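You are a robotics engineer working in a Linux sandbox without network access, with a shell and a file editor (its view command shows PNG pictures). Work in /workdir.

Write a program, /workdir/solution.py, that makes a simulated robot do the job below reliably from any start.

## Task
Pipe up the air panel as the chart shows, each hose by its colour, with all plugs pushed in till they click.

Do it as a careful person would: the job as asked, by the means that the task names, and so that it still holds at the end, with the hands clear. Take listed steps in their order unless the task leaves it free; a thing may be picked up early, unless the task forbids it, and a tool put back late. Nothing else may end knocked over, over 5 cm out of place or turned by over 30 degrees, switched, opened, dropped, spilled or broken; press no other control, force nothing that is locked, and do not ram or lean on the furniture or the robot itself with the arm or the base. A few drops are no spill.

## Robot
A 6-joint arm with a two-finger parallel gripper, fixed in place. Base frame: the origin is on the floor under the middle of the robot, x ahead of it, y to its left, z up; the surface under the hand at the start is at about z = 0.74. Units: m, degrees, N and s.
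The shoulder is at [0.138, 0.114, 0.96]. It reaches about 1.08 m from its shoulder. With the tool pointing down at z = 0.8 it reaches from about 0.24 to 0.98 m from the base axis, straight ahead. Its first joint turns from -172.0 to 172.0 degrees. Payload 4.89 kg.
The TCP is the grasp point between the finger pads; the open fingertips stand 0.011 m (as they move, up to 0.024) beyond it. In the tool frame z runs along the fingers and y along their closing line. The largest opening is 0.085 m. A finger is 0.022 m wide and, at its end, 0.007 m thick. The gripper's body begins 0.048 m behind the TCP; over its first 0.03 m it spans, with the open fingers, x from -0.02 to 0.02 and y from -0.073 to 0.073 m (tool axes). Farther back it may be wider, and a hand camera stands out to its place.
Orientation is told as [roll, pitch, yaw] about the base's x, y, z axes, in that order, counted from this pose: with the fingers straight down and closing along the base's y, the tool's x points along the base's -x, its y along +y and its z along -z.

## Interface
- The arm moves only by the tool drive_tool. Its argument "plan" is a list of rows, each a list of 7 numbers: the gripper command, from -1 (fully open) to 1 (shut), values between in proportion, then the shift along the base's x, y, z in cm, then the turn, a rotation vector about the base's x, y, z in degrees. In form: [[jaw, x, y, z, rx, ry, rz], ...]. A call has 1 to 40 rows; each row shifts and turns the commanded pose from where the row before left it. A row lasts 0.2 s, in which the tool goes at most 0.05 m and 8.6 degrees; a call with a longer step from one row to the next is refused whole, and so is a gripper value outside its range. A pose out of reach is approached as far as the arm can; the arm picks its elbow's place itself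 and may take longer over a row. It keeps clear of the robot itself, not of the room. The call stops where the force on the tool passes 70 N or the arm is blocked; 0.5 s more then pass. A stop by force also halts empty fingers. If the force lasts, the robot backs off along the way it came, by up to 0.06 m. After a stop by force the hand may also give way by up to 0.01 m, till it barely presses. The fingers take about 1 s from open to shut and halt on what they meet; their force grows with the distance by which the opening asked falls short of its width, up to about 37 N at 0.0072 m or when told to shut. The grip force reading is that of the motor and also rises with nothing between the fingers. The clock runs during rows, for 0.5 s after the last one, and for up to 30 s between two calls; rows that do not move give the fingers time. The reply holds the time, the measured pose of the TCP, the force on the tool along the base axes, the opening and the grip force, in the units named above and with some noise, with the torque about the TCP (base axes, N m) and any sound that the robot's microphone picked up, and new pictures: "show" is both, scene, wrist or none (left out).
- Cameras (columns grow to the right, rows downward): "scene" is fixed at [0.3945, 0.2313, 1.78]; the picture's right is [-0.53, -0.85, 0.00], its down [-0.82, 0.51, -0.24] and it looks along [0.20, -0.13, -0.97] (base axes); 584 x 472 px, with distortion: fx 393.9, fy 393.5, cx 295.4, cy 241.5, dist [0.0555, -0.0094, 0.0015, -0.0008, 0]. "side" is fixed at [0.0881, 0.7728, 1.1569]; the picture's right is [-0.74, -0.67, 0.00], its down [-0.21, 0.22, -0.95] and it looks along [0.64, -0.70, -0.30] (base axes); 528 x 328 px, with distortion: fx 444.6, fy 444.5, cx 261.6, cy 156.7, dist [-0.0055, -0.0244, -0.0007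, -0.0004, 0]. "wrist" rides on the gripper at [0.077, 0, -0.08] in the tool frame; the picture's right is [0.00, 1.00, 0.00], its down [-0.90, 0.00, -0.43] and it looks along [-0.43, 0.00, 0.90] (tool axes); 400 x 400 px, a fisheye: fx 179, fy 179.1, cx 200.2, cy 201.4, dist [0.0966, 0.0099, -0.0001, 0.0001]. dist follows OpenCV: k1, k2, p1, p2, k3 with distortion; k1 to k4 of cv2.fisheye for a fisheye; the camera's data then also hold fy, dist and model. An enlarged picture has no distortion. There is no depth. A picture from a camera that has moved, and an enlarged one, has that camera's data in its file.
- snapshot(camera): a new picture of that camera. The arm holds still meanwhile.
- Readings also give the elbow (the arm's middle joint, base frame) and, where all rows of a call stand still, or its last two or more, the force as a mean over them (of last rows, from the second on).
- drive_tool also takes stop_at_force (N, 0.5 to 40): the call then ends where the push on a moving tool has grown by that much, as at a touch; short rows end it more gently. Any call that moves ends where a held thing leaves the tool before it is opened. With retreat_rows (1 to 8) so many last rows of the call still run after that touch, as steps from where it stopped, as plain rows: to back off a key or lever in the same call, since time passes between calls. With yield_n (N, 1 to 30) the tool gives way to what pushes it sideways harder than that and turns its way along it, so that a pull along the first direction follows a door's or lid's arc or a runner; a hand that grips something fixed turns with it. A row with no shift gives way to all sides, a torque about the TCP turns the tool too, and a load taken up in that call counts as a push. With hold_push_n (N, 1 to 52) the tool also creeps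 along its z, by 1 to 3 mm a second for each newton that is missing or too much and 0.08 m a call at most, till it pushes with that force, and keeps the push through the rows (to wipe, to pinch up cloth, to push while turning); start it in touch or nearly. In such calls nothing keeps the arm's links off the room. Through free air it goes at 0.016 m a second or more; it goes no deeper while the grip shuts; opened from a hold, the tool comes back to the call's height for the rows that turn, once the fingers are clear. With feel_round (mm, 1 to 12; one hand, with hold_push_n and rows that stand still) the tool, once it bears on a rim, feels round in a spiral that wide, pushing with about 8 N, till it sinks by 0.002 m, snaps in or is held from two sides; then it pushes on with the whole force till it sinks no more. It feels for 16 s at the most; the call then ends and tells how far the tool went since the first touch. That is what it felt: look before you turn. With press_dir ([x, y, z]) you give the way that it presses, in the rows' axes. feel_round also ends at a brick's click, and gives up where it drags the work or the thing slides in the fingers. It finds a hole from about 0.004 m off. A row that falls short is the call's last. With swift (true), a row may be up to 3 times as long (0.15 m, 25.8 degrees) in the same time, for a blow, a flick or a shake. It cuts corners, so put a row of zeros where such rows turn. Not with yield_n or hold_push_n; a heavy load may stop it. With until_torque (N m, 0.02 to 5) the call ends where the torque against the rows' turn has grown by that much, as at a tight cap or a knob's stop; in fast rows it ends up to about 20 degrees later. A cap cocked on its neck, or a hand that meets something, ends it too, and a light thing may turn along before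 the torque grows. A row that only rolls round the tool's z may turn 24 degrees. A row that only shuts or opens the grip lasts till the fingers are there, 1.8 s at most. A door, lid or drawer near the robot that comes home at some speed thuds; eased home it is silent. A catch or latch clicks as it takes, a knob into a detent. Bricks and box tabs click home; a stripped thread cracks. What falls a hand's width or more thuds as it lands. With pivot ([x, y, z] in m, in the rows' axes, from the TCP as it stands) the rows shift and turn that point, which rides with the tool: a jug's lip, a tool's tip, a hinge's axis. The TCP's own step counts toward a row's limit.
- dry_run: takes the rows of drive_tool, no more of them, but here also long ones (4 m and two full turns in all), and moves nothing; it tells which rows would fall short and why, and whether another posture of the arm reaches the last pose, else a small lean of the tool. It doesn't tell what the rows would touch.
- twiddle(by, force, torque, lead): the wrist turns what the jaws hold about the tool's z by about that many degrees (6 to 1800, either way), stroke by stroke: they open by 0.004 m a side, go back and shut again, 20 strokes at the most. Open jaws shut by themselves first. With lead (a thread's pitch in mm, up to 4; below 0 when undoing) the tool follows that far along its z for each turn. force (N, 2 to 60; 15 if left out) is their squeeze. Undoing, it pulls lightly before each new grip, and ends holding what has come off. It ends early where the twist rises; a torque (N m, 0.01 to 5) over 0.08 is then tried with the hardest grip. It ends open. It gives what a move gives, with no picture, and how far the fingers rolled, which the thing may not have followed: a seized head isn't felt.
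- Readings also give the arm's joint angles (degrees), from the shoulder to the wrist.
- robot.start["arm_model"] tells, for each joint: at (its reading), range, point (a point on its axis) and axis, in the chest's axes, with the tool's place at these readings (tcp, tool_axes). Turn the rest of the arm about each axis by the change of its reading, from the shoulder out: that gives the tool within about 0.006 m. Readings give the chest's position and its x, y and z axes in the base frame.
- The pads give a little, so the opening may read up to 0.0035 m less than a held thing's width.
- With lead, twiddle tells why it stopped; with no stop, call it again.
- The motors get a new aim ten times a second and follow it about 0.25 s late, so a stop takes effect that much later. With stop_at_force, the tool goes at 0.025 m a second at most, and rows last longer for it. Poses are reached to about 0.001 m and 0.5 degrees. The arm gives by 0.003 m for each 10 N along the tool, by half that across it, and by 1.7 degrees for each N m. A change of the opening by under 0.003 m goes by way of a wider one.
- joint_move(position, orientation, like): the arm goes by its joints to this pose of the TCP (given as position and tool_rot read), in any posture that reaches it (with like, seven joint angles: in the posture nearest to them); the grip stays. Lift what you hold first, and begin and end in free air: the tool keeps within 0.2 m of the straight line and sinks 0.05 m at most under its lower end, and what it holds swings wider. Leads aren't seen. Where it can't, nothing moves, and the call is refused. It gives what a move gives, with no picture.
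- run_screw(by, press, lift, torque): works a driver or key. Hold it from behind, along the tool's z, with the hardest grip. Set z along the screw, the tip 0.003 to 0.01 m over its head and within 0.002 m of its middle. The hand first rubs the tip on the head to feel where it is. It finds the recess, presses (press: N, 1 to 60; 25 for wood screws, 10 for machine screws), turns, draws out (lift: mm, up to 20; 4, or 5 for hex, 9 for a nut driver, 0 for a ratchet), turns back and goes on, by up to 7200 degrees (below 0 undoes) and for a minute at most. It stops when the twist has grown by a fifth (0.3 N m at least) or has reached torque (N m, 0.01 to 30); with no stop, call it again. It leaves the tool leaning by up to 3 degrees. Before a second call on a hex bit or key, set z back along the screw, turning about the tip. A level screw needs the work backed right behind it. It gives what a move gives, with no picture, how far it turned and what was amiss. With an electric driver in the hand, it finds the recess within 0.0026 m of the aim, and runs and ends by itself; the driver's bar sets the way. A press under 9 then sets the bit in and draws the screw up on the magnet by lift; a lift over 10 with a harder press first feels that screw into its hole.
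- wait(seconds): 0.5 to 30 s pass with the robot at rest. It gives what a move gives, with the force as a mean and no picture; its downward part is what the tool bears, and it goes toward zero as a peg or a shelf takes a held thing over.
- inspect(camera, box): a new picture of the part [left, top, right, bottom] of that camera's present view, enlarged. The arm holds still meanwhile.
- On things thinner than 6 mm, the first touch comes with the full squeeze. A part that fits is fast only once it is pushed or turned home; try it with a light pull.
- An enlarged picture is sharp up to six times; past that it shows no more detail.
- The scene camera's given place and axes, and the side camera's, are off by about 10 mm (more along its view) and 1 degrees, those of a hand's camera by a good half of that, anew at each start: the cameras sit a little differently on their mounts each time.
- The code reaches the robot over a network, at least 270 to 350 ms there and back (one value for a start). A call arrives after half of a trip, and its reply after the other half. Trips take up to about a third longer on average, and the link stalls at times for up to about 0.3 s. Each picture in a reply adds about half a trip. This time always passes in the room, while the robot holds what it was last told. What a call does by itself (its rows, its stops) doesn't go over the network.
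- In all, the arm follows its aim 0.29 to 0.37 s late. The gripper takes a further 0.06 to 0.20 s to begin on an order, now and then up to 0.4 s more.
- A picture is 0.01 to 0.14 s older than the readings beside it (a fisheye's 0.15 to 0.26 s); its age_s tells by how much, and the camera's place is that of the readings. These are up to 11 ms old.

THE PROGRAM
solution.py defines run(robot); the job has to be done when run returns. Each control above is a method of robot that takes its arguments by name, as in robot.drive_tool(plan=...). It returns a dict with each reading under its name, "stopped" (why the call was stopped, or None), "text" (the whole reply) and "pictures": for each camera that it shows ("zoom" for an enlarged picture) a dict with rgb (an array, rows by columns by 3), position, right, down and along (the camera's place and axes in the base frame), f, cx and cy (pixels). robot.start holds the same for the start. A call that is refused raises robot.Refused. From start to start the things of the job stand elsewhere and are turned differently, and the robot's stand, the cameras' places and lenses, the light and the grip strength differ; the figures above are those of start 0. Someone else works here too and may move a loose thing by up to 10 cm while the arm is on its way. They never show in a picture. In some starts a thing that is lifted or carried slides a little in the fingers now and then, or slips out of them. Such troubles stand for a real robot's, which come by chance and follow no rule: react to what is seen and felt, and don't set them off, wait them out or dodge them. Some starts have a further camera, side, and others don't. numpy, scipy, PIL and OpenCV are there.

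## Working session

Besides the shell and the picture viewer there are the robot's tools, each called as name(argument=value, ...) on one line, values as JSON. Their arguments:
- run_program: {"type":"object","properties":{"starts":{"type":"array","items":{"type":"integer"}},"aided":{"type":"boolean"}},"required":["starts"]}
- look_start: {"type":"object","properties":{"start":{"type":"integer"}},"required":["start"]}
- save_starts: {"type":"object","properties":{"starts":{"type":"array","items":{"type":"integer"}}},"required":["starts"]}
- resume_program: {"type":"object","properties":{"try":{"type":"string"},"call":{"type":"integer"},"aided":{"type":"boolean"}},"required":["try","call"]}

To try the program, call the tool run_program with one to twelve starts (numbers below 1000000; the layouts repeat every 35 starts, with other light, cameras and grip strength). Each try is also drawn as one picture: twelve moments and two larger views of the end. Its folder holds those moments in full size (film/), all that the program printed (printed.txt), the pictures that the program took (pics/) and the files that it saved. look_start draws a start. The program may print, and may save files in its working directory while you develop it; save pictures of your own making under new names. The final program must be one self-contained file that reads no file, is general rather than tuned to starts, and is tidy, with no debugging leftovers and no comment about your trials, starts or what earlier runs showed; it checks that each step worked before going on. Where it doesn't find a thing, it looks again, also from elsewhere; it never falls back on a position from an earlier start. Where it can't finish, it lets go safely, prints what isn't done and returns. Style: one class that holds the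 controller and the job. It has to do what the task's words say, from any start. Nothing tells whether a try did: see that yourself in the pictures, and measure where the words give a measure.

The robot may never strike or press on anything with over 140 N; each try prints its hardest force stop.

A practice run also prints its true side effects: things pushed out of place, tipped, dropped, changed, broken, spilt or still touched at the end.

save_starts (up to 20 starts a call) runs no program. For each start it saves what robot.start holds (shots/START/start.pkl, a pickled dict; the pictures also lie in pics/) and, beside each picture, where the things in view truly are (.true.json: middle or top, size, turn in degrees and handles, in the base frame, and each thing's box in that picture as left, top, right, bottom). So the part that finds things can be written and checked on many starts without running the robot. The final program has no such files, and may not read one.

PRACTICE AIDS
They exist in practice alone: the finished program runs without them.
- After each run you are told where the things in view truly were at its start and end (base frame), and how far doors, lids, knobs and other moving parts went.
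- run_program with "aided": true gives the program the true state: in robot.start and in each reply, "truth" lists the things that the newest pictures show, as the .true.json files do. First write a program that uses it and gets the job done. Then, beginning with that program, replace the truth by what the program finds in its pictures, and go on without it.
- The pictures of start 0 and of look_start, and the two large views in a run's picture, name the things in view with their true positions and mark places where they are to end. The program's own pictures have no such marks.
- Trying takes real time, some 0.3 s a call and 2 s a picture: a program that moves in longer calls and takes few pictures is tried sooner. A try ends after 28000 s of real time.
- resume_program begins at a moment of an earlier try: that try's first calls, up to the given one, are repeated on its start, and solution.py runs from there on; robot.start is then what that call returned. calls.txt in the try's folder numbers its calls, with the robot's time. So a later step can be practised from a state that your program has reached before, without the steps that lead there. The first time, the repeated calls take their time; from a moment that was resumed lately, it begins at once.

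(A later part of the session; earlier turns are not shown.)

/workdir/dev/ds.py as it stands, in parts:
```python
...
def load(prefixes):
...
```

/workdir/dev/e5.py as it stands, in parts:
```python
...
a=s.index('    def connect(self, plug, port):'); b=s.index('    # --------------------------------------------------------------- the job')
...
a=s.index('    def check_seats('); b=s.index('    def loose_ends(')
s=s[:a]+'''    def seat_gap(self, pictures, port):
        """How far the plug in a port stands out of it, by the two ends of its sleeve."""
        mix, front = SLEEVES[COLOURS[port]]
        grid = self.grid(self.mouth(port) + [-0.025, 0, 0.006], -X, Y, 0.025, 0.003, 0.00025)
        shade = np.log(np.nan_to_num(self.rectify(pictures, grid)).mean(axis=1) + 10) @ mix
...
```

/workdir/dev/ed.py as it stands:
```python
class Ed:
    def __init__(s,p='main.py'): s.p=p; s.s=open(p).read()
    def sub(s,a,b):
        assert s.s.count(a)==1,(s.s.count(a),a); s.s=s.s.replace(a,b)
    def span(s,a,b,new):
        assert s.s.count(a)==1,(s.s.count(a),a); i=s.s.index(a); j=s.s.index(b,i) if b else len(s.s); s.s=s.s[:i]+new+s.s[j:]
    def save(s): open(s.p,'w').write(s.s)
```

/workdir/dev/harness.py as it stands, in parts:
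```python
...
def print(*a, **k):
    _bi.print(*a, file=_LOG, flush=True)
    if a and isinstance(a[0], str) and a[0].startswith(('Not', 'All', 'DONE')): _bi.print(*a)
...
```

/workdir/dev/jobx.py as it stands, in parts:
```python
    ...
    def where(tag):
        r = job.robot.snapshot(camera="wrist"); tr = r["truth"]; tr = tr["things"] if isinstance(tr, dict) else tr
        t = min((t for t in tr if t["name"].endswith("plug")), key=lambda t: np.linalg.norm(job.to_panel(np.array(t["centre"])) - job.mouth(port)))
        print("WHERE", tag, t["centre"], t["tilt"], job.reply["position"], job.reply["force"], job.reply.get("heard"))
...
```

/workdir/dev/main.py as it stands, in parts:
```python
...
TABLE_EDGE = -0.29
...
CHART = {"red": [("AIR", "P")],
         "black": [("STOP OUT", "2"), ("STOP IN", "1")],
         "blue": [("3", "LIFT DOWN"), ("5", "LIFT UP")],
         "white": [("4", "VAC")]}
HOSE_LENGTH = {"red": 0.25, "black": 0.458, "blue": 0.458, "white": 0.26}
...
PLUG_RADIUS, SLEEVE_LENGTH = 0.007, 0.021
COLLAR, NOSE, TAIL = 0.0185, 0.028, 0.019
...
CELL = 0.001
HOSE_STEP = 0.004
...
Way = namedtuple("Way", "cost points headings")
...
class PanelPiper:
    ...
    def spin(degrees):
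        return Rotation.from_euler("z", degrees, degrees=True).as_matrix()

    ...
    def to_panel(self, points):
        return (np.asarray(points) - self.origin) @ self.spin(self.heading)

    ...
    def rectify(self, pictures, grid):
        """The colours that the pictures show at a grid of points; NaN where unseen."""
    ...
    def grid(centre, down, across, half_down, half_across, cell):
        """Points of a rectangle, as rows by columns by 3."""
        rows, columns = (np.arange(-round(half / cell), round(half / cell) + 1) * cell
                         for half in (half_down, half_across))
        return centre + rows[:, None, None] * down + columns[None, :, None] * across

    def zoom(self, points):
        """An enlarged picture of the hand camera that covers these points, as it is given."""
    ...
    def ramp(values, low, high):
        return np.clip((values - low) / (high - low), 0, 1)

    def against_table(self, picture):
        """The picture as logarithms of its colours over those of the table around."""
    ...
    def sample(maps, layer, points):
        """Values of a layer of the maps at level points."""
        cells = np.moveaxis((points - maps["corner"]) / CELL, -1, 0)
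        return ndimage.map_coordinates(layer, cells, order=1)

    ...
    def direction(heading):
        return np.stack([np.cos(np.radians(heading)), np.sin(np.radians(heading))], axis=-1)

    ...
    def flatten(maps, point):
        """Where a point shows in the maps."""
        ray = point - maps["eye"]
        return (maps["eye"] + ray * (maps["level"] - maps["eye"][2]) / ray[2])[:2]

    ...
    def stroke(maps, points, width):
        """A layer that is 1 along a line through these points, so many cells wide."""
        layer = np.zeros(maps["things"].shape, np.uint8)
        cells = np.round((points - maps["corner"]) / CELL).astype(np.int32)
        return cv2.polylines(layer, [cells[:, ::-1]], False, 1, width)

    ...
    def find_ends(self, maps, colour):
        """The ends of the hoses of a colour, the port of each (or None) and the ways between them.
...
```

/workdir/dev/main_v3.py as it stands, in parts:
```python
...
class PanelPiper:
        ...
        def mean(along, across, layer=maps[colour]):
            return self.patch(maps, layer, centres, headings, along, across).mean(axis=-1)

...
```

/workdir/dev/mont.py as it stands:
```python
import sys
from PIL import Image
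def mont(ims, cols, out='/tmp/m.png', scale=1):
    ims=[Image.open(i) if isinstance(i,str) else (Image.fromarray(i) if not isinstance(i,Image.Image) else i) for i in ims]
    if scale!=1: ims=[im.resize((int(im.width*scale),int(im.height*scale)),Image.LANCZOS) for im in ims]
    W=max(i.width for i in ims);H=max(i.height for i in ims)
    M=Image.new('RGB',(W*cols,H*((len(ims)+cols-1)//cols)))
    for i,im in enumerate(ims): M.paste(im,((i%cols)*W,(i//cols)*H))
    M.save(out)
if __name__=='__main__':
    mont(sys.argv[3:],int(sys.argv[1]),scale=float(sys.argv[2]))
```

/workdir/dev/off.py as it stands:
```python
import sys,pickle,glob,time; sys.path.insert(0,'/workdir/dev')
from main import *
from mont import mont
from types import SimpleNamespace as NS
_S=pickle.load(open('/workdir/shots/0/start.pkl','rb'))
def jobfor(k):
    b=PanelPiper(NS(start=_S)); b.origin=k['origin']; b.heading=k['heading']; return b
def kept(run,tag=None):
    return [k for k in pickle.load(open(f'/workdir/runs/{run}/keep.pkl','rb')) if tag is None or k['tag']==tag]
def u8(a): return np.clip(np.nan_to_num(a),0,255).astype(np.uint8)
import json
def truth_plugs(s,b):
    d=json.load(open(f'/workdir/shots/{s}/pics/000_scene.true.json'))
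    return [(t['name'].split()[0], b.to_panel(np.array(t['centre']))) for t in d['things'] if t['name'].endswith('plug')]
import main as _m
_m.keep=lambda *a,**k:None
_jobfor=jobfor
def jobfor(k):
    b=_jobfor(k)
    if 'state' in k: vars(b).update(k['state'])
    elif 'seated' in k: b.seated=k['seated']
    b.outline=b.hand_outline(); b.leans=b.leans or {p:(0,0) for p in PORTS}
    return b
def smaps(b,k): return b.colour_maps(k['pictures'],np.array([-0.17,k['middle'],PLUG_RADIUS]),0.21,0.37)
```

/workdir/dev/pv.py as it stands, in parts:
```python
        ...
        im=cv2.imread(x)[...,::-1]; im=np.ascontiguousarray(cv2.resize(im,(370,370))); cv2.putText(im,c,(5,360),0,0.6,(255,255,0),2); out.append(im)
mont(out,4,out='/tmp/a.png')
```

```bash
cd /workdir/dev && cat > t46.py <<'E'
# surveys with traced ways for a colour
from off import *
run,colour=sys.argv[1:3]; ks=kept(run,'survey'); out=[]
for c in sys.argv[3:]:
    k=next(k for k in ks if k['call']>=int(c)); b=jobfor(k); m=smaps(b,k)
    g=b.grid(np.array([-0.17,k['middle'],PLUG_RADIUS]),X,Y,0.21,0.37,CELL); im=u8(b.rectify(k['pictures'],g))
    ends,ports,ways=b.find_ends(m,colour); print(k['call'],ports); print(np.array([[w.cost for w in r] for r in ways]).round(0))
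    left=k['middle']>-0.1
    sl=np.s_[20:400,(250 if left else 150):(650 if left else 600)]
    im=np.ascontiguousarray(im)
    for i,e in enumerate(ends): cv2.circle(im,tuple(((e.centre[:2]-m['corner'])/CELL).astype(int)[::-1].tolist()),2,[(255,0,0),(0,255,0),(0,255,255),(255,0,255)][i],-1)
    im=np.ascontiguousarray(im[sl][::-1,::-1]); cv2.putText(im,str(k['call']),(5,370),0,0.6,(255,255,0),2); out.append(im)
mont(out,4,out='/tmp/a.png')
E
python3 t46.py 023_start105 black 20 34 46 62 78 90 232 244
```

```text
20 [None, None, None, None]
[[23. 35. 35. 35. 17.]
 [29. 35. 35. 35. 21.]
 [35. 35. 19. 24. 18.]
 [35. 35. 25. 30. 23.]]
34 [None, None, None, None]
[[ 9. 17.  8. 14.  8.]
 [17. 35. 16. 22. 16.]
 [ 8. 30. 10. 12.  8.]
 [13. 35. 12. 26. 12.]]
46 [None, None, None, None]
[[10.  9. 12. 30.  9.]
 [ 9. 12. 11. 17.  8.]
 [12. 10. 14. 31. 10.]
 [22. 19. 21. 35. 18.]]
62 ['STOP IN', None, None, None]
[[35. 17. 16. 33. 14.]
 [29. 10.  7. 13.  7.]
 [15.  7. 10. 10.  6.]
 [35. 12.  9. 28.  9.]]
78 ['STOP OUT', 'STOP IN', None, None]
[[35. 35. 18. 19. 16.]
 [35. 35. 20. 19. 18.]
 [24. 35.  9.  8.  8.]
 [28. 35.  8.  9.  8.]]
90 ['STOP OUT', 'STOP IN', None, None]
[[34. 35. 18. 20. 17.]
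 [33. 35. 21. 21. 19.]
 [21. 35. 12.  9.  9.]
 [27. 35.  9. 11.  9.]]
232 ['STOP OUT', 'STOP IN', None, None]
[[35. 35. 25. 22. 20.]
 [35. 35. 26. 27. 23.]
 [25. 35. 19.  9.  9.]
 [28. 32.  9. 16.  9.]]
244 ['STOP OUT', 'STOP IN', None, None]
[[35. 35. 28. 26. 22.]
 [35. 35. 26. 31. 24.]
 [32. 35. 17.  9.  9.]
 [34. 35.  8. 15.  8.]]
```

View /tmp/a.png

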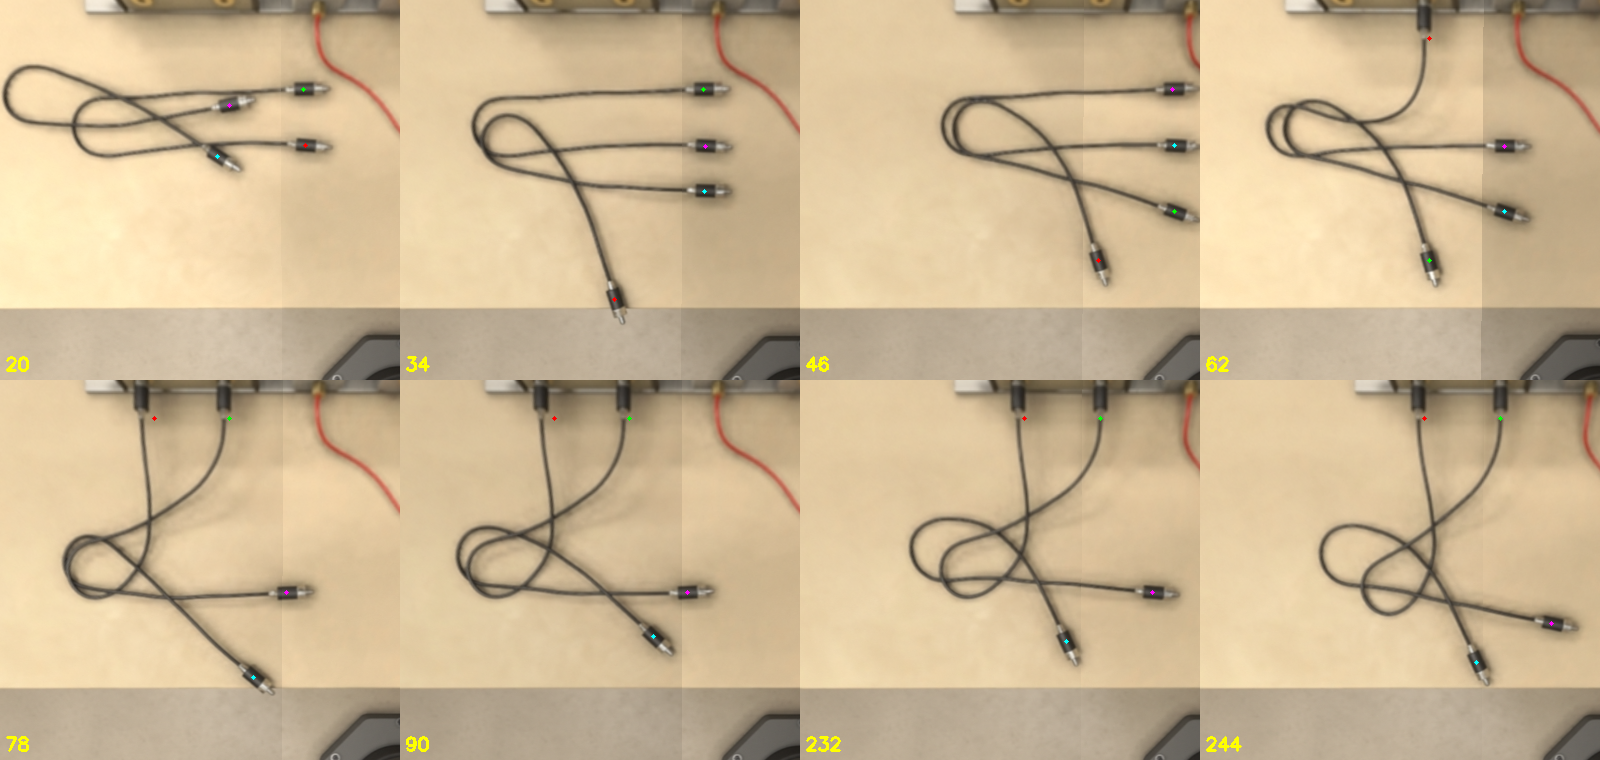

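```bash
cd /workdir/dev && cat > t47.py <<'E'
from off import *
out=[]
for a in sys.argv[1:]:
    run,c,colour=a.split(':'); k=next(k for k in kept(run,'survey') if k['call']>=int(c)); b=jobfor(k); maps=smaps(b,k)
    print([p['rgb'].shape for p in k['pictures']],[round(p['f']) for p in k['pictures']])
    g=b.grid(np.array([-0.17,k['middle'],PLUG_RADIUS]),X,Y,0.21,0.37,CELL); im=u8(b.rectify(k['pictures'],g))
    hidden = np.max([maps[other] for other in CHART if other != colour], axis=0)
    shown = ndimage.gaussian_filter(np.maximum(maps[colour], 0.5 * hidden), 0.001 / CELL)
    on_hose = 1 - (1 - shown / np.maximum(ndimage.maximum_filter(shown, 5), 0.6)) ** 2
    R=np.nan_to_num(b.rectify([b.against_table(p) for p in k['pictures']],g))
    sl=np.s_[90:400,330:600] if k['middle']>-0.1 else np.s_[90:400,200:470]
    for x in (im,255*maps[colour],255*on_hose,-300*R.mean(-1)):
        x=u8(x if x.ndim==3 else np.dstack([x]*3)); out.append(cv2.resize(x[sl][::-1,::-1],None,fx=1.4,fy=1.4))
mont(out,4,out='/tmp/a.png')
E
python3 t47.py 023_start105:62:black 023_start105:232:black 023_start106:62:black
```

```text
[(400, 400, 3), (400, 400, 3)] [291, 295]
[(400, 400, 3), (400, 400, 3)] [290, 295]
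[(400, 400, 3), (400, 400, 3)] [293, 295]
```

View /tmp/a.png

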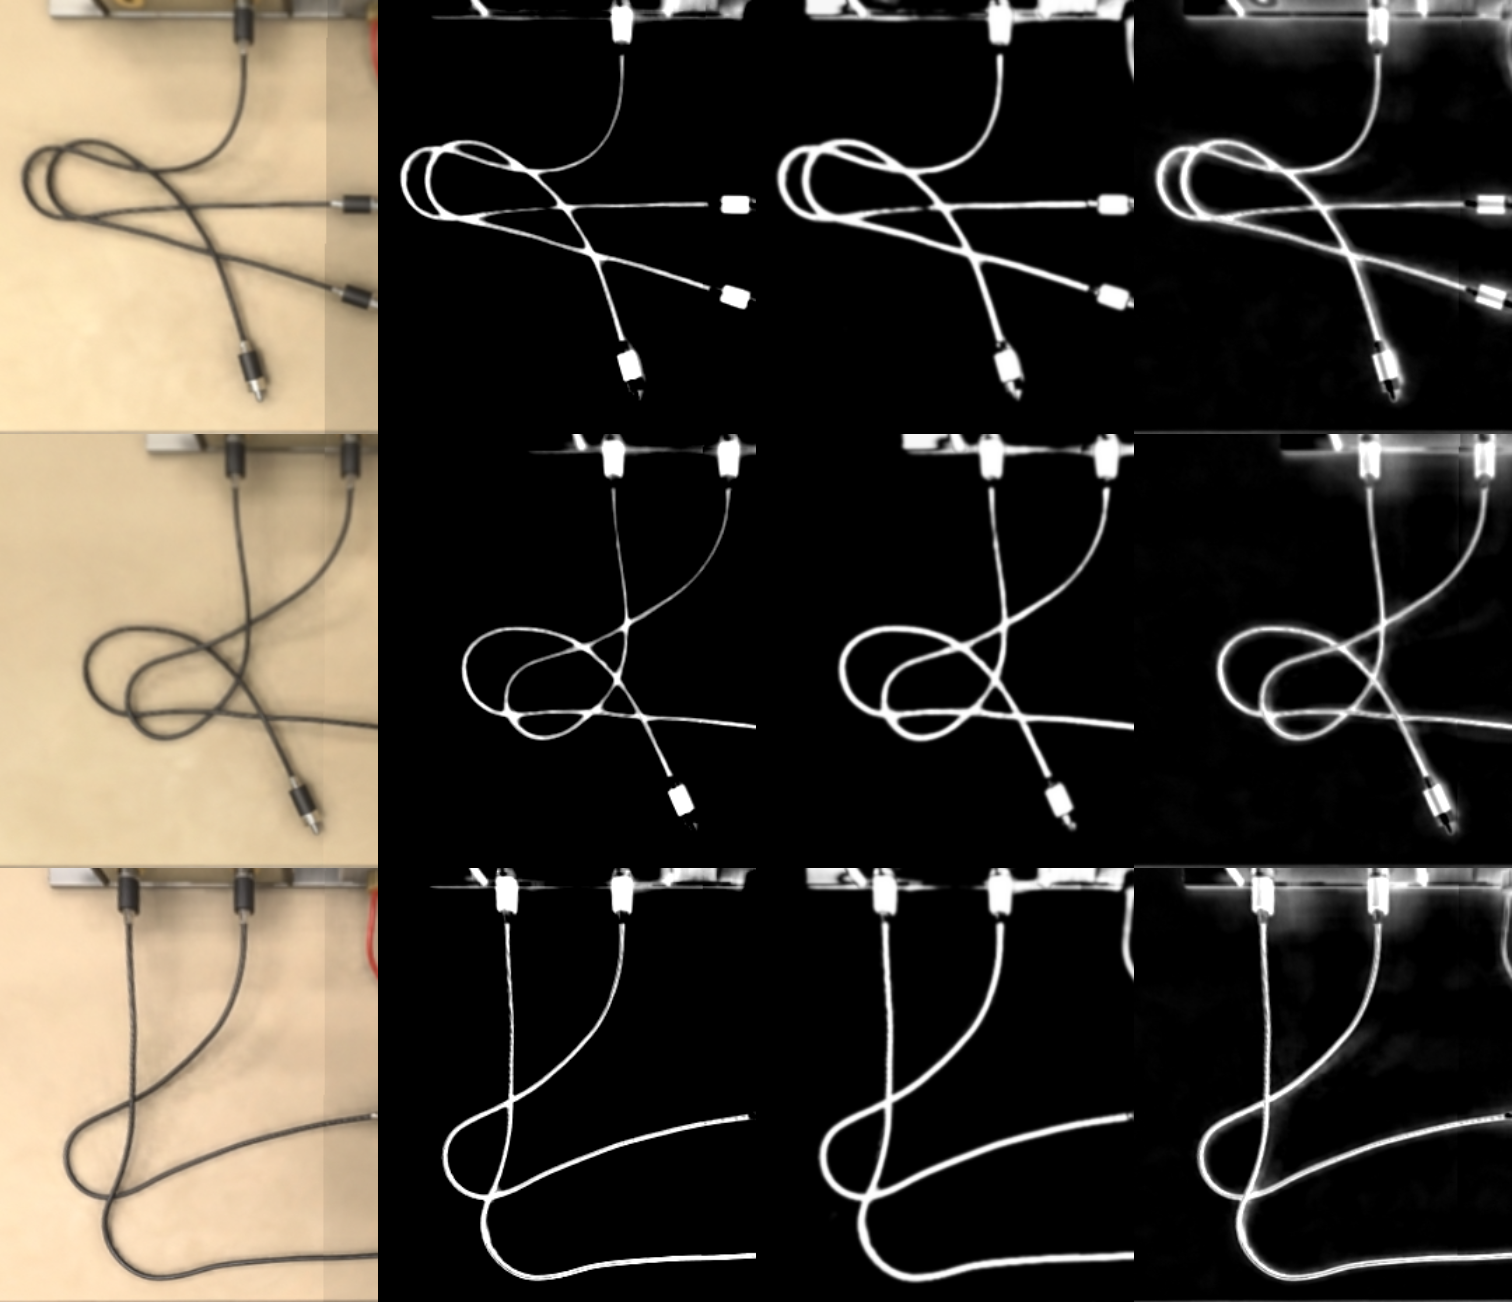

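```bash
cd /workdir/dev && cat > t48.py <<'E'
from off import *
out=[]
for a in sys.argv[1:]:
    run,c,colour,i,j=a.split(':'); k=next(k for k in kept(run,'survey') if k['call']>=int(c)); b=jobfor(k); maps=smaps(b,k)
    g=b.grid(np.array([-0.17,k['middle'],PLUG_RADIUS]),X,Y,0.21,0.37,CELL); im=u8(b.rectify(k['pictures'],g))
    ends,ports,ways=b.find_ends(maps,colour); w=ways[int(i)][int(j)]
    hidden = np.max([maps[other] for other in CHART if other != colour], axis=0)
    shown = ndimage.gaussian_filter(np.maximum(maps[colour], 0.5 * hidden), 0.001 / CELL)
    on_hose = 1 - (1 - shown / np.maximum(ndimage.maximum_filter(shown, 5), 0.6)) ** 2
    fit=b.sample(maps,on_hose,w.points); print(a,'cost',round(w.cost,1),'len',len(w.points)*4,'fit',(2*(1-fit)).sum().round(1),'bend',((np.diff(w.headings)/25)**2).sum().round(1))
    im=cv2.resize(im,None,fx=2,fy=2)
    for p,f in zip(w.points,fit): cv2.circle(im,tuple((2*(p-maps['corner'])/CELL).astype(int)[::-1].tolist()),2,(255,0,0) if f<0.8 else (0,200,0),-1)
    sl=np.s_[180:800,660:1200]; out.append(cv2.resize(im[sl][::-1,::-1],None,fx=0.7,fy=0.7))
mont(out,4,out='/tmp/a.png')
E
R=023_start105; python3 t48.py $R:62:black:0:3 $R:62:black:0:2 $R:232:black:0:1 $R:232:black:0:3
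```

```text
023_start105:62:black:0:3 cost 33.1 len 456 fit 8.8 bend 5.5
023_start105:62:black:0:2 cost 15.6 len 468 fit 9.3 bend 5.5
023_start105:232:black:0:1 cost 35.0 len 480 fit 20.5 bend 7.0
023_start105:232:black:0:3 cost 22.4 len 472 fit 14.4 bend 6.8
```

View /tmp/a.png

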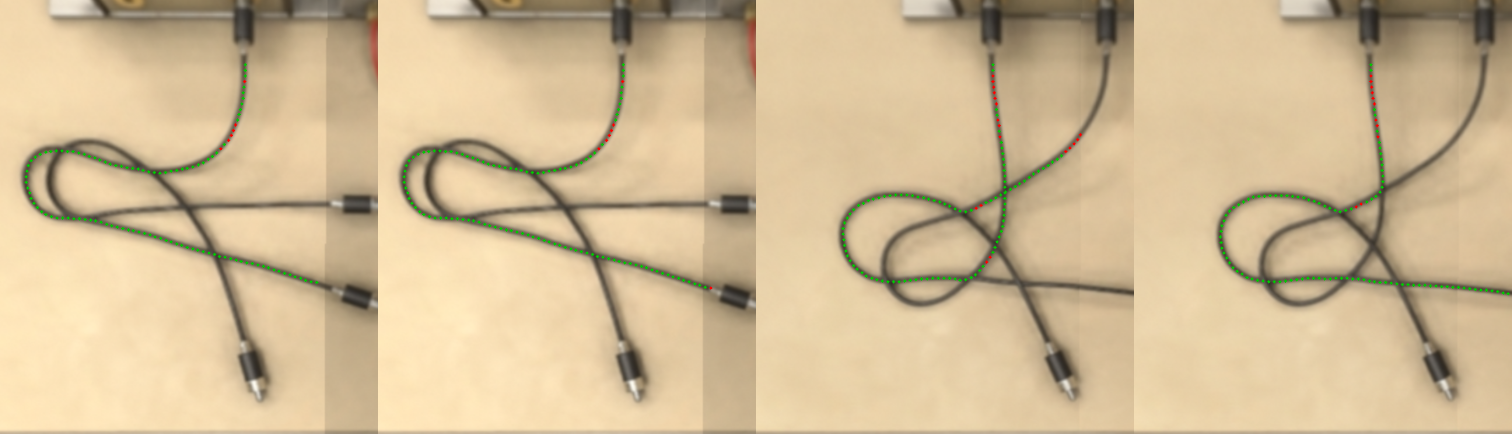

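```bash
cd /workdir/dev
python3 - <<'E'
from off import *
k=kept('021_start64','survey')[0]
for T in k['truths']:
    T=T['things'] if isinstance(T,dict) else T
    print([ (t['name'],) for t in T]); 
print(T[1]); 
import glob,cv2
print({cv2.imread(f).shape for f in glob.glob('/workdir/runs/023_start105/pics/*zoom.png')})
E
```

```text
[('black air hose',), ('black hose plug',), ('black hose plug',), ('black air hose',), ('black hose plug',), ('black hose plug',), ('blue air hose',), ('blue hose plug',), ('blue hose plug',), ('white air hose',), ('white hose plug',), ('white hose plug',), ('blue air hose',), ('blue hose plug',), ('blue hose plug',), ('red air hose',)]
[('black air hose',), ('black hose plug',), ('black hose plug',), ('black air hose',), ('black hose plug',), ('black hose plug',), ('blue air hose',), ('blue hose plug',), ('blue hose plug',), ('white air hose',), ('white hose plug',), ('white hose plug',), ('blue air hose',), ('blue hose plug',), ('blue hose plug',), ('red air hose',)]
{'name': 'black hose plug', 'centre': [0.602, 0.352, 0.747], 'size': [0.014, 0.014, 0.046], 'yaw': 157.0, 'tilt': 90, 'foot_top_z': [0.739, 0.755]}
{(400, 400, 3)}
```

```bash
cd /workdir/dev && rm -f /tmp/white.pkl /tmp/*hover.pkl && cat > pd.py <<'E'
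# pairing dataset -> /tmp/pairs.pkl
from off import *
import os
from multiprocessing import Pool
def one(run):
    out=[]; last={}
    try: ks=kept(run,'survey')
    except Exception: return out
    for k in ks:
        if 'state' not in k: continue
        colour='black' if k['middle']>-0.1 else 'blue'; b=jobfor(k); b.mishaps=[]
        T=k['truths'][-1]; P=None
        if T:
            P=[b.to_panel(np.array(t['centre'])) for t in (T['things'] if isinstance(T,dict) else T) if t['name']==colour+' hose plug']
            if len(P)!=4: continue
            sig=np.array(P)
            if colour in last and np.abs(last[colour]-sig).max()<0.006: continue
            last[colour]=sig
        elif not (run=='023_start105' and colour=='black' and k['call'] not in (208,)) and not (k is ks[-1] or k is ks[-2]): continue
        m=smaps(b,k); ends,ports,ways=b.find_ends(m,colour)
        if len(ends)!=4 or min(e.score for e in ends)==0: continue
        if P is not None:
            d=np.linalg.norm(np.array([e.centre[:2] for e in ends])[:,None]-np.array(P)[:,:2],axis=-1); i,j=linear_sum_assignment(d)
            if d[i,j].max()>0.013: continue
            hose=j//2
        elif run=='023_start105' and colour=='black':
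            hose=np.array([p in ('STOP IN','STOP OUT') or (p is None and e.centre[0]>-0.14 and e.centre[1]<0.11) for e,p in zip(ends,ports)])*1
            if hose.sum()!=2: continue
        else:
            if None in ports: continue
            hose=np.array([p in CHART[colour][0] for p in ports])*1
        truth=tuple(next(j for j in range(4) if j!=i and hose[j]==hose[i]) for i in range(4))
        kk={x:k[x] for x in k if x!='truths'}
        out.append(dict(run=run,call=k['call'],k=kk,colour=colour,ends=ends,ports=ports,truth=truth,old=np.array([[w.cost for w in r[:4]] for r in ways])))
    return out
if __name__=='__main__':
    runs=[r for r in sorted(os.listdir('/workdir/runs')) if r[:3] in ('014','015','016','017','020','021','023')]
    D=sum(Pool(2).map(one,runs,1),[]); print(len(D)); pickle.dump(D,open('/tmp/pairs.pkl','wb'))
E
time python3 pd.py
```

```text
Still running in the background as job /tmp/bash_jobs.1000/78befac01286 (pid 7107).
```

```bash
top -bn1 | head -12; cat /tmp/bash_jobs.1000/78befac01286/std*
```

```text
top - 02:01:01 up  8:25,  0 users,  load average: 2.44, 2.34, 2.10
Tasks: 78 total, 3 running, 75 sleep, 0 d-sleep, 0 stopped, 0 zombie
%Cpu(s): 73.9 us,  0.0 sy,  0.0 ni,  0.0 id,  0.0 wa,  0.0 hi,  0.0 si, 26.1 st 
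MiB Mem :   3987.3 total,   2601.1 free,   1158.8 used,    463.2 buff/cache     
MiB Swap:      0.0 total,      0.0 free,      0.0 used.   2828.5 avail Mem 

  PID USER      PR  NI    VIRT    RES    SHR S  %CPU  %MEM     TIME+ COMMAND
 7114 agent     20   0  638644 168152  20500 R  91.3   4.1  25:32.04 python3.13
 7115 agent     20   0  636920 167248  20564 R  52.8   4.1  25:36.31 python3.13
 7025 root      20   0       0      0      0 I   4.8   0.0   0:15.49 kdamond.0
    1 root      10 -10   68020  13756  10052 S   0.0   0.3   2:43.16 process_a+
    2 root      20   0       0      0      0 S   0.0   0.0   0:00.01 kthreadd
```

```bash
cd /workdir/dev && cat > tr2.py <<'E'
from off import *
class T2(PanelPiper):
    FLOOR=0.6; SHARP=2; RANK=0.0; BEAM=1500; WINDOW=14; BEND=25; SHARE=0.5; SOFT=False; WIDTH=3
    def hose_map(self, maps, colour):
        hidden = np.max([maps[other] for other in CHART if other != colour], axis=0)
        shown = ndimage.gaussian_filter(np.maximum(maps[colour], 0.5 * hidden), 0.001 / CELL)
        return 1 - (1 - shown / np.maximum(ndimage.maximum_filter(shown, 5), self.FLOOR)) ** self.SHARP
    def trace(self, maps, on_hose, plugs, first):
        length = HOSE_LENGTH[plugs[first].colour]
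        noses = np.array([plug.heading for plug in plugs])
        tails = np.array([self.flatten(maps, plug.centre - TAIL * self.spin(plug.heading) @ X) for plug in plugs])
        bends = np.array([0, -5, 5, -11, 11, -20, 20, -32, 32])
        places, headings, total = tails[[first]], noses[[first]] + 180.0, np.zeros(1)
        steps, best = [], [(np.inf, 0, 0)] * (len(plugs) + 1)
        for travelled in np.arange(HOSE_STEP, 1.1 * length, HOSE_STEP):
            headings = (headings[:, None] + bends).ravel()
            places = np.repeat(places, len(bends), axis=0) + HOSE_STEP * self.direction(headings)
            fit = np.maximum(self.sample(maps, on_hose, places), 0.95 * (places[:, 0] < TABLE_EDGE))
            total = (total[:, None] + (bends / self.BEND) ** 2).ravel() + 2 * (1 - fit)
            order = np.argsort(total)[:np.count_nonzero(total < total.min() + self.WINDOW)]
            cells = np.c_[places[order] // 0.002, headings[order] % 360 // 8] @ [1e5, 1e2, 1]
            order = order[np.sort(np.unique(cells, return_index=True)[1])]
            if self.RANK:
                areas = places[order] // 0.03 @ [1e2, 1]
                by_area = np.argsort(areas, kind="stable")
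                rank = np.arange(len(order)) - np.searchsorted(areas[by_area], areas[by_area])
                order = order[by_area][np.argsort(total[order][by_area] + self.RANK * rank)]
            keep = order[:self.BEAM]
            places, headings, total = places[keep], headings[keep], total[keep]
            steps.append((places, headings, keep // len(bends)))
            if travelled < 0.6 * length: continue
            misfit = (np.linalg.norm(places[:, None] - tails, axis=-1) / 0.003 + 3 * (1 - np.cos(np.radians(headings[:, None] - noses))))
            costs = (total[:, None] + np.pad(misfit, ((0, 0), (0, 1))) + ((travelled - length) / 0.015) ** 2)
            best = [min(old, (new.min(), len(steps), new.argmin())) for old, new in zip(best, costs.T)]
        ways = []
        for cost, count, index in best:
            way = []
            for places, headings, parents in steps[count - 1::-1]:
                way.insert(0, (*places[index], headings[index]))
                index = parents[index]
            ways.append(Way(cost, np.array(way)[:, :2], np.array(way)[:, 2]))
        return ways
PAIRINGS=((1,0,3,2),(2,3,0,1),(3,2,1,0))
def setup(d,blur,**kw):
    b=jobfor(d['k']); b.__class__=T2; vars(b).update(kw); k=dict(d['k'])
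    if blur: k['pictures']=[dict(p,rgb=cv2.GaussianBlur(p['rgb'],(0,0),blur)) for p in k['pictures']]
    return b,smaps(b,k)
def score(d,blur,CAP=35,**kw):
    b,m=setup(d,blur,**kw); on=b.hose_map(m,d['colour']); ends=d['ends']
    W=[b.trace(m,on,ends,i) for i in range(4)]
    plain=[];joint=[]
    for p in PAIRINGS:
        hs=[min(((W[i][j].cost,i,j) for i,j in ((a,c),(c,a)))) for a,c in enumerate(p) if a<c]
        plain.append(sum(min(h[0],CAP) for h in hs)); joint.append(hs)
    out=list(plain)
    if b.SHARE:
        for n,hs in enumerate(joint):
            if max(h[0] for h in hs)>CAP or sum(p<min(plain)+20 for p in plain)<2: continue
            tot=[]
            for (c,i,j),(c2,i2,j2) in (hs,hs[::-1]):
                rest=on-b.SHARE/2*b.stroke(m,W[i][j].points,b.WIDTH)
                tot.append(c+min(b.trace(m,rest,ends,i2)[j2].cost,CAP))
            out[n]=min(tot)
    t=PAIRINGS.index(d['truth']); mg=lambda v:min(x for n,x in enumerate(v) if n!=t)-v[t]
    return mg(plain),mg(out),plain[t]
E
```

```text
(no output)
```

```bash
cd /workdir/dev && cat /tmp/bash_jobs.1000/78befac01286/std*; cat > t50.py <<'E'
from tr2 import *
D=pickle.load(open('/tmp/pairs.pkl','rb'))
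def mg(d):
    c=np.minimum(d['old'],d['old'].T); v=[c[range(4),p].sum()/2 for p in PAIRINGS]; t=PAIRINGS.index(d['truth']); return min(x for n,x in enumerate(v) if n!=t)-v[t]
M=np.array([mg(d) for d in D]); full=np.array([None not in d['ports'] for d in D])
print(len(D),np.histogram(M,[-99,-8,-3,0,3,8,15,25,99])[0],'full',full.sum(),np.sort(M[full])[:12].round(0))
for i in np.argsort(M)[:14]: print(D[i]['run'],D[i]['call'],D[i]['colour'],D[i]['ports'],round(M[i],1))
o=np.argsort(M); rng=np.random.default_rng(0)
pick=list(o[:60])+list(rng.choice(o[60:],20,replace=False))+[i for i in o[60:] if D[i]['run']=='023_start105' and D[i]['colour']=='black']
pickle.dump([dict(D[i],M=M[i]) for i in pick],open('/tmp/hard.pkl','wb')); print(len(pick))
t=time.time(); print(score(D[o[0]],0,RANK=0.03),time.time()-t)
E
OMP_NUM_THREADS=1 python3 t50.py
```

```text
real	34m31.757s
user	57m5.364s
sys	0m30.830s
638
638 [ 44  47  24  53  77  55  55 283] full 112 [-20. -12. -12. -12. -11. -11. -11. -11. -11. -11. -11. -11.]
021_start62 219 blue ['3', 'LIFT DOWN', '5', 'LIFT UP'] -20.0
023_start105 62 black ['STOP IN', None, None, None] -13.8
016_start31 243 black ['STOP OUT', '2', 'STOP IN', '1'] -12.4
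023_start110 268 black ['STOP OUT', '2', 'STOP IN', '1'] -12.1
017_start8 226 black ['STOP OUT', '2', 'STOP IN', '1'] -11.9
023_start116 252 black ['STOP OUT', '2', 'STOP IN', '1'] -11.4
014_start29 156 black ['STOP OUT', '2', 'STOP IN', '1'] -11.3
021_start68 272 black ['STOP OUT', '2', 'STOP IN', '1'] -11.3
017_start11 265 black ['STOP OUT', '2', 'STOP IN', '1'] -11.2
020_start20 259 black ['STOP OUT', '2', 'STOP IN', '1'] -11.2
023_start106 216 black ['STOP OUT', '2', 'STOP IN', '1'] -11.1
021_start59 242 black ['STOP OUT', '2', 'STOP IN', '1'] -11.0
023_start114 487 black ['STOP OUT', '2', 'STOP IN', '1'] -11.0
017_start1 292 black ['STOP OUT', '2', 'STOP IN', '1'] -11.0
92
(np.float64(-19.95372932493799), np.float64(-19.794235542284994), np.float64(31.37694405791906)) 4.610769987106323
```

```bash
cd /workdir/dev && cat > t51.py <<'E'
from tr2 import *
D=pickle.load(open('/tmp/pairs.pkl','rb'))
def mg(d):
    c=np.minimum(d['old'],d['old'].T); v=[c[range(4),p].sum()/2 for p in PAIRINGS]; t=PAIRINGS.index(d['truth']); return min(x for n,x in enumerate(v) if n!=t)-v[t]
M=np.array([mg(d) for d in D]); n=np.array([4-d['ports'].count(None) for d in D]); col=np.array([d['colour'] for d in D])
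for c in ('black','blue'):
  for s in range(5): print(c,s,np.histogram(M[(n==s)&(col==c)],[-99,-8,-3,0,3,8,15,25,99])[0])
out=[]
idx=[i for i in np.argsort(M) if n[i]==4]; idx=[idx[0],idx[1],idx[2],idx[20]]+[i for i in np.argsort(M) if n[i]==3][:2]+[i for i in np.argsort(M) if n[i]==2][:2]
for i in idx:
    d=D[i]; b,m=setup(d,0); on=b.hose_map(m,d['colour']); W=[b.trace(m,on,d['ends'],j) for j in range(4)]
    g=b.grid(np.array([-0.17,d['k']['middle'],PLUG_RADIUS]),X,Y,0.21,0.37,CELL); im=np.ascontiguousarray(u8(b.rectify(d['k']['pictures'],g)))
    print(d['run'],d['call'],d['ports'],d['truth'],round(M[i]),[(a,c,round(W[a][c].cost),len(W[a][c].points)*4) for a in range(4) for c in range(a+1,4)])
    for (a,c),cl in zip([(a,c) for a,c in enumerate(d['truth']) if a<c],((255,0,0),(0,200,0))):
        for p in W[a][c].points[::2]: cv2.circle(im,tuple(((p-m['corner'])/CELL).astype(int)[::-1].tolist()),1,cl,-1)
    out.append(cv2.resize(im[100:400,130:600][::-1,::-1],None,fx=0.8,fy=0.8))
mont(out,4,out='/tmp/a.png')
E
OMP_NUM_THREADS=1 python3 t51.py
```

```text
black 0 [ 0  0  2  2  1  3  2 42]
black 1 [ 1  0  1  3 13  6  8 22]
black 2 [ 0  5  0 10 12 14 17 12]
black 3 [ 0  0 10  8  3  5  1 44]
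black 4 [32 13  3  3  1  2  1  0]
blue 0 [ 0  0  1  1  4  0  1 46]
blue 1 [ 0  0  1  6 21 12 13 33]
blue 2 [ 0  0  1  7 14  6  8 31]
blue 3 [ 0  1  3 11  5  5  4 44]
blue 4 [11 28  2  2  3  2  0  9]
021_start62 219 ['3', 'LIFT DOWN', '5', 'LIFT UP'] (1, 0, 3, 2) -20 [(0, 1, 10, 492), (0, 2, 62, 452), (0, 3, 5, 452), (1, 2, 6, 436), (1, 3, 41, 444), (2, 3, 22, 400)]
016_start31 243 ['STOP OUT', '2', 'STOP IN', '1'] (1, 0, 3, 2) -12 [(0, 1, 17, 496), (0, 2, 77, 460), (0, 3, 10, 472), (1, 2, 7, 452), (1, 3, 53, 488), (2, 3, 12, 424)]
023_start110 268 ['STOP OUT', '2', 'STOP IN', '1'] (1, 0, 3, 2) -12 [(0, 1, 13, 496), (0, 2, 78, 456), (0, 3, 7, 472), (1, 2, 5, 448), (1, 3, 49, 492), (2, 3, 11, 488)]
023_start112 216 ['STOP OUT', '2', 'STOP IN', '1'] (1, 0, 3, 2) -10 [(0, 1, 12, 492), (0, 2, 77, 448), (0, 3, 6, 468), (1, 2, 6, 448), (1, 3, 49, 496), (2, 3, 9, 484)]
021_start65 163 ['LIFT DOWN', '5', 'LIFT UP', None] (3, 2, 1, 0) -5 [(0, 1, 6, 460), (0, 2, 41, 436), (0, 3, 15, 444), (1, 2, 7, 476), (1, 3, 32, 392), (2, 3, 11, 444)]
023_start105 272 ['STOP OUT', '2', 'STOP IN', None] (2, 3, 0, 1) -3 [(0, 1, 29, 468), (0, 2, 32, 488), (0, 3, 52, 404), (1, 2, 32, 416), (1, 3, 35, 480), (2, 3, 51, 468)]
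023_start105 78 ['STOP OUT', 'STOP IN', None, None] (1, 0, 3, 2) -6 [(0, 1, 55, 404), (0, 2, 18, 472), (0, 3, 19, 476), (1, 2, 20, 440), (1, 3, 19, 444), (2, 3, 8, 456)]
021_start62 52 ['STOP OUT', 'STOP IN', None, None] (3, 2, 1, 0) -4 [(0, 1, 10, 436), (0, 2, 11, 424), (0, 3, 13, 420), (1, 2, 7, 464), (1, 3, 8, 464), (2, 3, 6, 452)]
```

View /tmp/a.png

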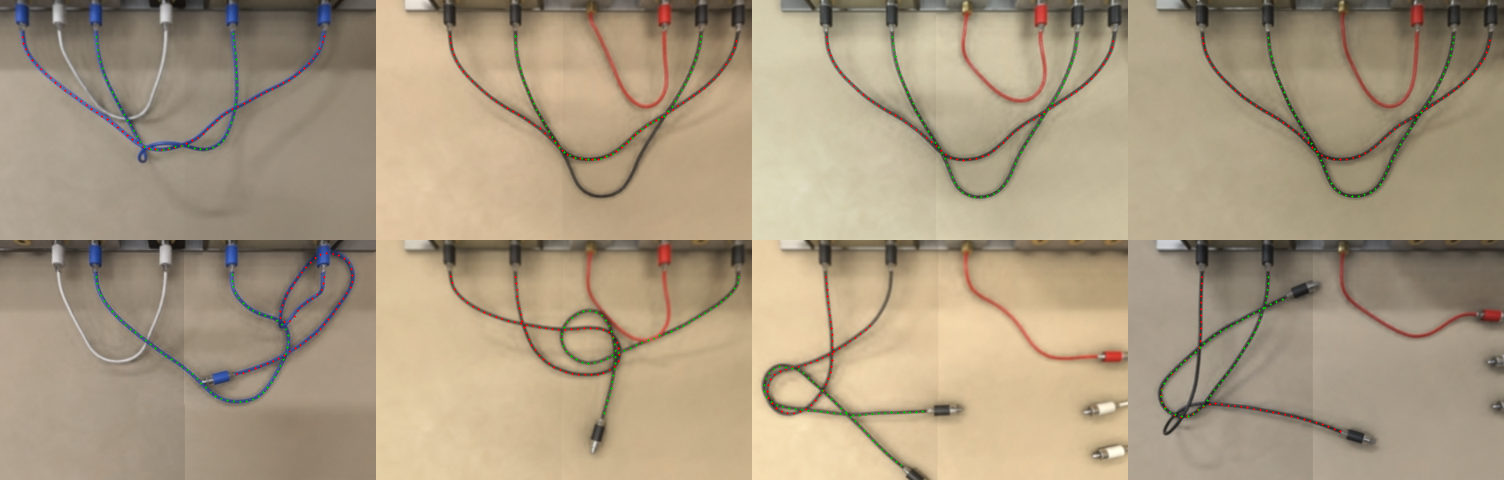

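```bash
cd /workdir/dev && python3 - <<'E'
from ed import Ed
e=Ed('tr2.py')
e.sub("SOFT=False;","SOFT=False; RISE=0.017; LONG=0.015; SHORT=0.015; SMOOTH=0; ")
e.sub("        noses = np.array([plug.heading for plug in plugs])\n","        noses = np.array([plug.heading for plug in plugs])\n        raised = np.array([plug.centre[2] > 0.03 for plug in plugs] + [0]); lengths = length + self.RISE * (raised + raised[first]); curl = np.zeros(1)\n")
e.sub("1.1 * length, HOSE_STEP","1.08 * lengths.max(), HOSE_STEP")
e.sub("            total = (total[:, None] + (bends / self.BEND) ** 2).ravel() + 2 * (1 - fit)\n","            total = (total[:, None] + (bends / self.BEND) ** 2 + self.SMOOTH * ((bends - curl[:, None]) / 25) ** 2).ravel() + 2 * (1 - fit)\n            curl = (0.75 * curl[:, None] + 0.25 * bends).ravel()\n")
e.sub("places, headings, total = places[keep], headings[keep], total[keep]","places, headings, total, curl = places[keep], headings[keep], total[keep], curl[keep]")
e.sub("((travelled - length) / 0.015) ** 2","((travelled - lengths) / np.where(travelled > lengths, self.LONG, self.SHORT)) ** 2")
e.sub("bends = np.array([0, -5, 5, -11, 11, -20, 20, -32, 32])","bends = np.array(self.BENDS)")
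e.sub("WIDTH=3\n","WIDTH=3; BENDS=[0, -5, 5, -11, 11, -20, 20, -32, 32]\n")
e.save()
E
cat > t52.py <<'E'
from tr2 import *
D=pickle.load(open('/tmp/pairs.pkl','rb'))
def mg(d):
    c=np.minimum(d['old'],d['old'].T); v=[c[range(4),p].sum()/2 for p in PAIRINGS]; t=PAIRINGS.index(d['truth']); return min(x for n,x in enumerate(v) if n!=t)-v[t]
M=np.array([mg(d) for d in D]); n=np.array([4-d['ports'].count(None) for d in D]); o=np.argsort(M)
pick=[i for i in o if n[i]<3][:44]+[i for i in o if n[i]==3][:8]+[i for i in o if n[i]==4][:96:6]
pick+=[i for i in o if D[i]['run']=='023_start105' and D[i]['colour']=='black' and i not in pick]
pickle.dump([dict(D[i],M=M[i]) for i in pick],open('/tmp/hard.pkl','wb')); print(len(pick))
E
python3 t52.py; cat > ev.py <<'E'
import os; os.environ['OMP_NUM_THREADS']=os.environ['OPENBLAS_NUM_THREADS']='1'
from tr2 import *
from multiprocessing import Pool
cv2.setNumThreads(0)
D=pickle.load(open('/tmp/hard.pkl','rb')); n=np.array([4-d['ports'].count(None) for d in D]); B=[-99,-8,-3,0,3,8,15,99]
def one(a): return score(D[a[0]],**a[1])
def show(t,M): print(f'  {t:6}',np.histogram(M[n<4],B)[0],np.sort(M[n<4])[:4].round(),'full',np.histogram(M[n==4],B)[0],np.sort(M[n==4])[:3].round(),flush=True)
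if __name__=='__main__':
    for a in sys.argv[1:]:
        if a=='old': show('old',np.array([d['M'] for d in D])); continue
        kw=dict(dict(blur=0),**eval(f'dict({a})')); t=time.time(); R=np.array(Pool(2).map(one,[(i,kw) for i in range(len(D))],1)); print(a,round(time.time()-t),'s  true cost',np.percentile(R[:,2],[50,90,100]).round())
        show('plain',R[:,0]); kw.get('SHARE',1) and show('joint',R[:,1]); np.save('/tmp/R.npy',R)
E
timeout 570 python3 ev.py old "RANK=0.03,BEAM=700,FLOOR=0.35" "RANK=0.03,BEAM=700,FLOOR=0.35,SHARE=0,SMOOTH=3,BEND=35"
```

```text
73
  old    [ 1  6 13 29  4  2  1] [-14.  -6.  -5.  -4.] full [8 6 1 1 0 1 0] [-20. -11. -11.]
RANK=0.03,BEAM=700,FLOOR=0.35 150 s  true cost [13. 24. 34.]
  plain  [ 0  0  7 31 14  3  1] [-2. -1. -1. -1.] full [1 0 1 1 7 0 7] [-9. -0.  2.]
  joint  [ 0  0 11 27 16  1  1] [-1. -1. -1. -1.] full [0 1 1 2 6 0 7] [-5. -2.  3.]
RANK=0.03,BEAM=700,FLOOR=0.35,SHARE=0,SMOOTH=3,BEND=35 88 s  true cost [20. 32. 43.]
  plain  [ 0  1  5 21 23  2  4] [-3. -2. -1. -1.] full [0 1 1 1 6 1 7] [-7. -1.  3.]
```

```bash
cd /workdir/dev && C="RANK=0.03,BEAM=700,FLOOR=0.35,SHARE=0"; timeout 575 python3 ev.py "$C,SMOOTH=8,BEND=40,BENDS=[0,-3,3,-7,7,-12,12,-20,20,-32,32],CAP=60,WINDOW=20" "$C,SMOOTH=3,BEND=35,SHARP=1.2,CAP=60" "$C,SMOOTH=3,BEND=35,SHORT=0.022,LONG=0.011,CAP=45" "$C,SMOOTH=3,BEND=35,blur=1.0,CAP=45" "$C,blur=1.0"
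```

```text
RANK=0.03,BEAM=700,FLOOR=0.35,SHARE=0,SMOOTH=8,BEND=40,BENDS=[0,-3,3,-7,7,-12,12,-20,20,-32,32],CAP=60,WINDOW=20 90 s  true cost [28. 42. 58.]
  plain  [ 0  0  8 13 18 13  4] [-2. -2. -2. -2.] full [1 1 0 2 5 0 8] [-11.  -4.   1.]
RANK=0.03,BEAM=700,FLOOR=0.35,SHARE=0,SMOOTH=3,BEND=35,SHARP=1.2,CAP=60 77 s  true cost [34. 53. 65.]
  plain  [ 0  0  7 20 21  5  3] [-2. -2. -2. -2.] full [1 0 1 0 7 0 8] [-11.  -1.   3.]
RANK=0.03,BEAM=700,FLOOR=0.35,SHARE=0,SMOOTH=3,BEND=35,SHORT=0.022,LONG=0.011,CAP=45 86 s  true cost [20. 31. 42.]
  plain  [ 0  1  6 19 25  1  4] [-5. -1. -1. -1.] full [1 0 1 3 4 6 2] [-11.  -1.   2.]
RANK=0.03,BEAM=700,FLOOR=0.35,SHARE=0,SMOOTH=3,BEND=35,blur=1.0,CAP=45 75 s  true cost [22. 62. 90.]
  plain  [ 1  1  8 19 17  3  7] [-19.  -4.  -2.  -2.] full [1 0 0 3 6 1 6] [-11.   0.   1.]
RANK=0.03,BEAM=700,FLOOR=0.35,SHARE=0,blur=1.0 103 s  true cost [14. 48. 70.]
  plain  [ 1  1  9 27 10  1  7] [-25.  -3.  -1.  -1.] full [1 0 1 2 7 0 6] [-13.  -0.   0.]
```

```bash
cd /workdir/dev && python3 - <<'E'
from ed import Ed
e=Ed('tr2.py')
e.sub("    return b,smaps(b,k)\n","""    m=smaps(b,k)
    if b.SOFT and d['colour']=='black':
        g=b.grid(np.array([-0.17,k['middle'],PLUG_RADIUS]),X,Y,0.21,0.37,CELL)
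        R=np.nan_to_num(b.rectify([b.against_table(p) for p in k['pictures']],g)); dark=-R.mean(-1); plain=(1-np.maximum(m['red'],m['blue']))**2
        grey=ndimage.gaussian_filter(R[...,2]-R[...,0],1)
        if b.SOFT==1: m['black']=plain*b.ramp(dark+2*grey,0.25,0.8)*b.ramp(dark,0.1,0.3)
        else: m['black']=np.maximum(m['black'],plain*b.ramp(dark-ndimage.gaussian_filter(dark,4),0.07,0.3))
    return b,m
""")
e.save()
E
C="RANK=0.03,BEAM=700,FLOOR=0.35,SHARE=0,SMOOTH=8,BEND=40,BENDS=[0,-3,3,-7,7,-12,12,-20,20,-32,32],CAP=55,WINDOW=20"; timeout 575 python3 ev.py "$C,SOFT=1,blur=1" "$C,SOFT=2,blur=1" "$C,SOFT=2" "$C,SOFT=1" "$C,blur=1" | cut -c1-150 | sed 's/RANK.*WINDOW=20//'
```

```text
,SOFT=1,blur=1 99 s  true cost [25. 41
  plain  [ 1  0  5 17 19  9  5] [-10.  -3.  -2.  -2.] full [1 1 0 1 5 1 8] [-13.  -4.   2.]
,SOFT=2,blur=1 105 s  true cost [29. 4
  plain  [ 0  1  4 14 21 11  5] [-4. -2. -1. -0.] full [1 0 1 1 5 1 8] [-13.  -2.   1.]
,SOFT=2 107 s  true cost [26. 41. 58.]
  plain  [ 0  0  9 13 21  9  4] [-3. -2. -2. -2.] full [1 1 0 2 5 0 8] [-11.  -6.   2.]
,SOFT=1 105 s  true cost [25. 38. 58.]
  plain  [ 0  0  5 16 25  6  4] [-2. -2. -0. -0.] full [1 1 0 0 7 0 8] [-11.  -4.   5.]
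,blur=1 100 s  true cost [ 32.  76. 11
  plain  [ 1  3  7 11 19  7  8] [-14.  -5.  -4.  -4.] full [1 0 1 2 4 2 7] [-13.  -1.   0.]
```

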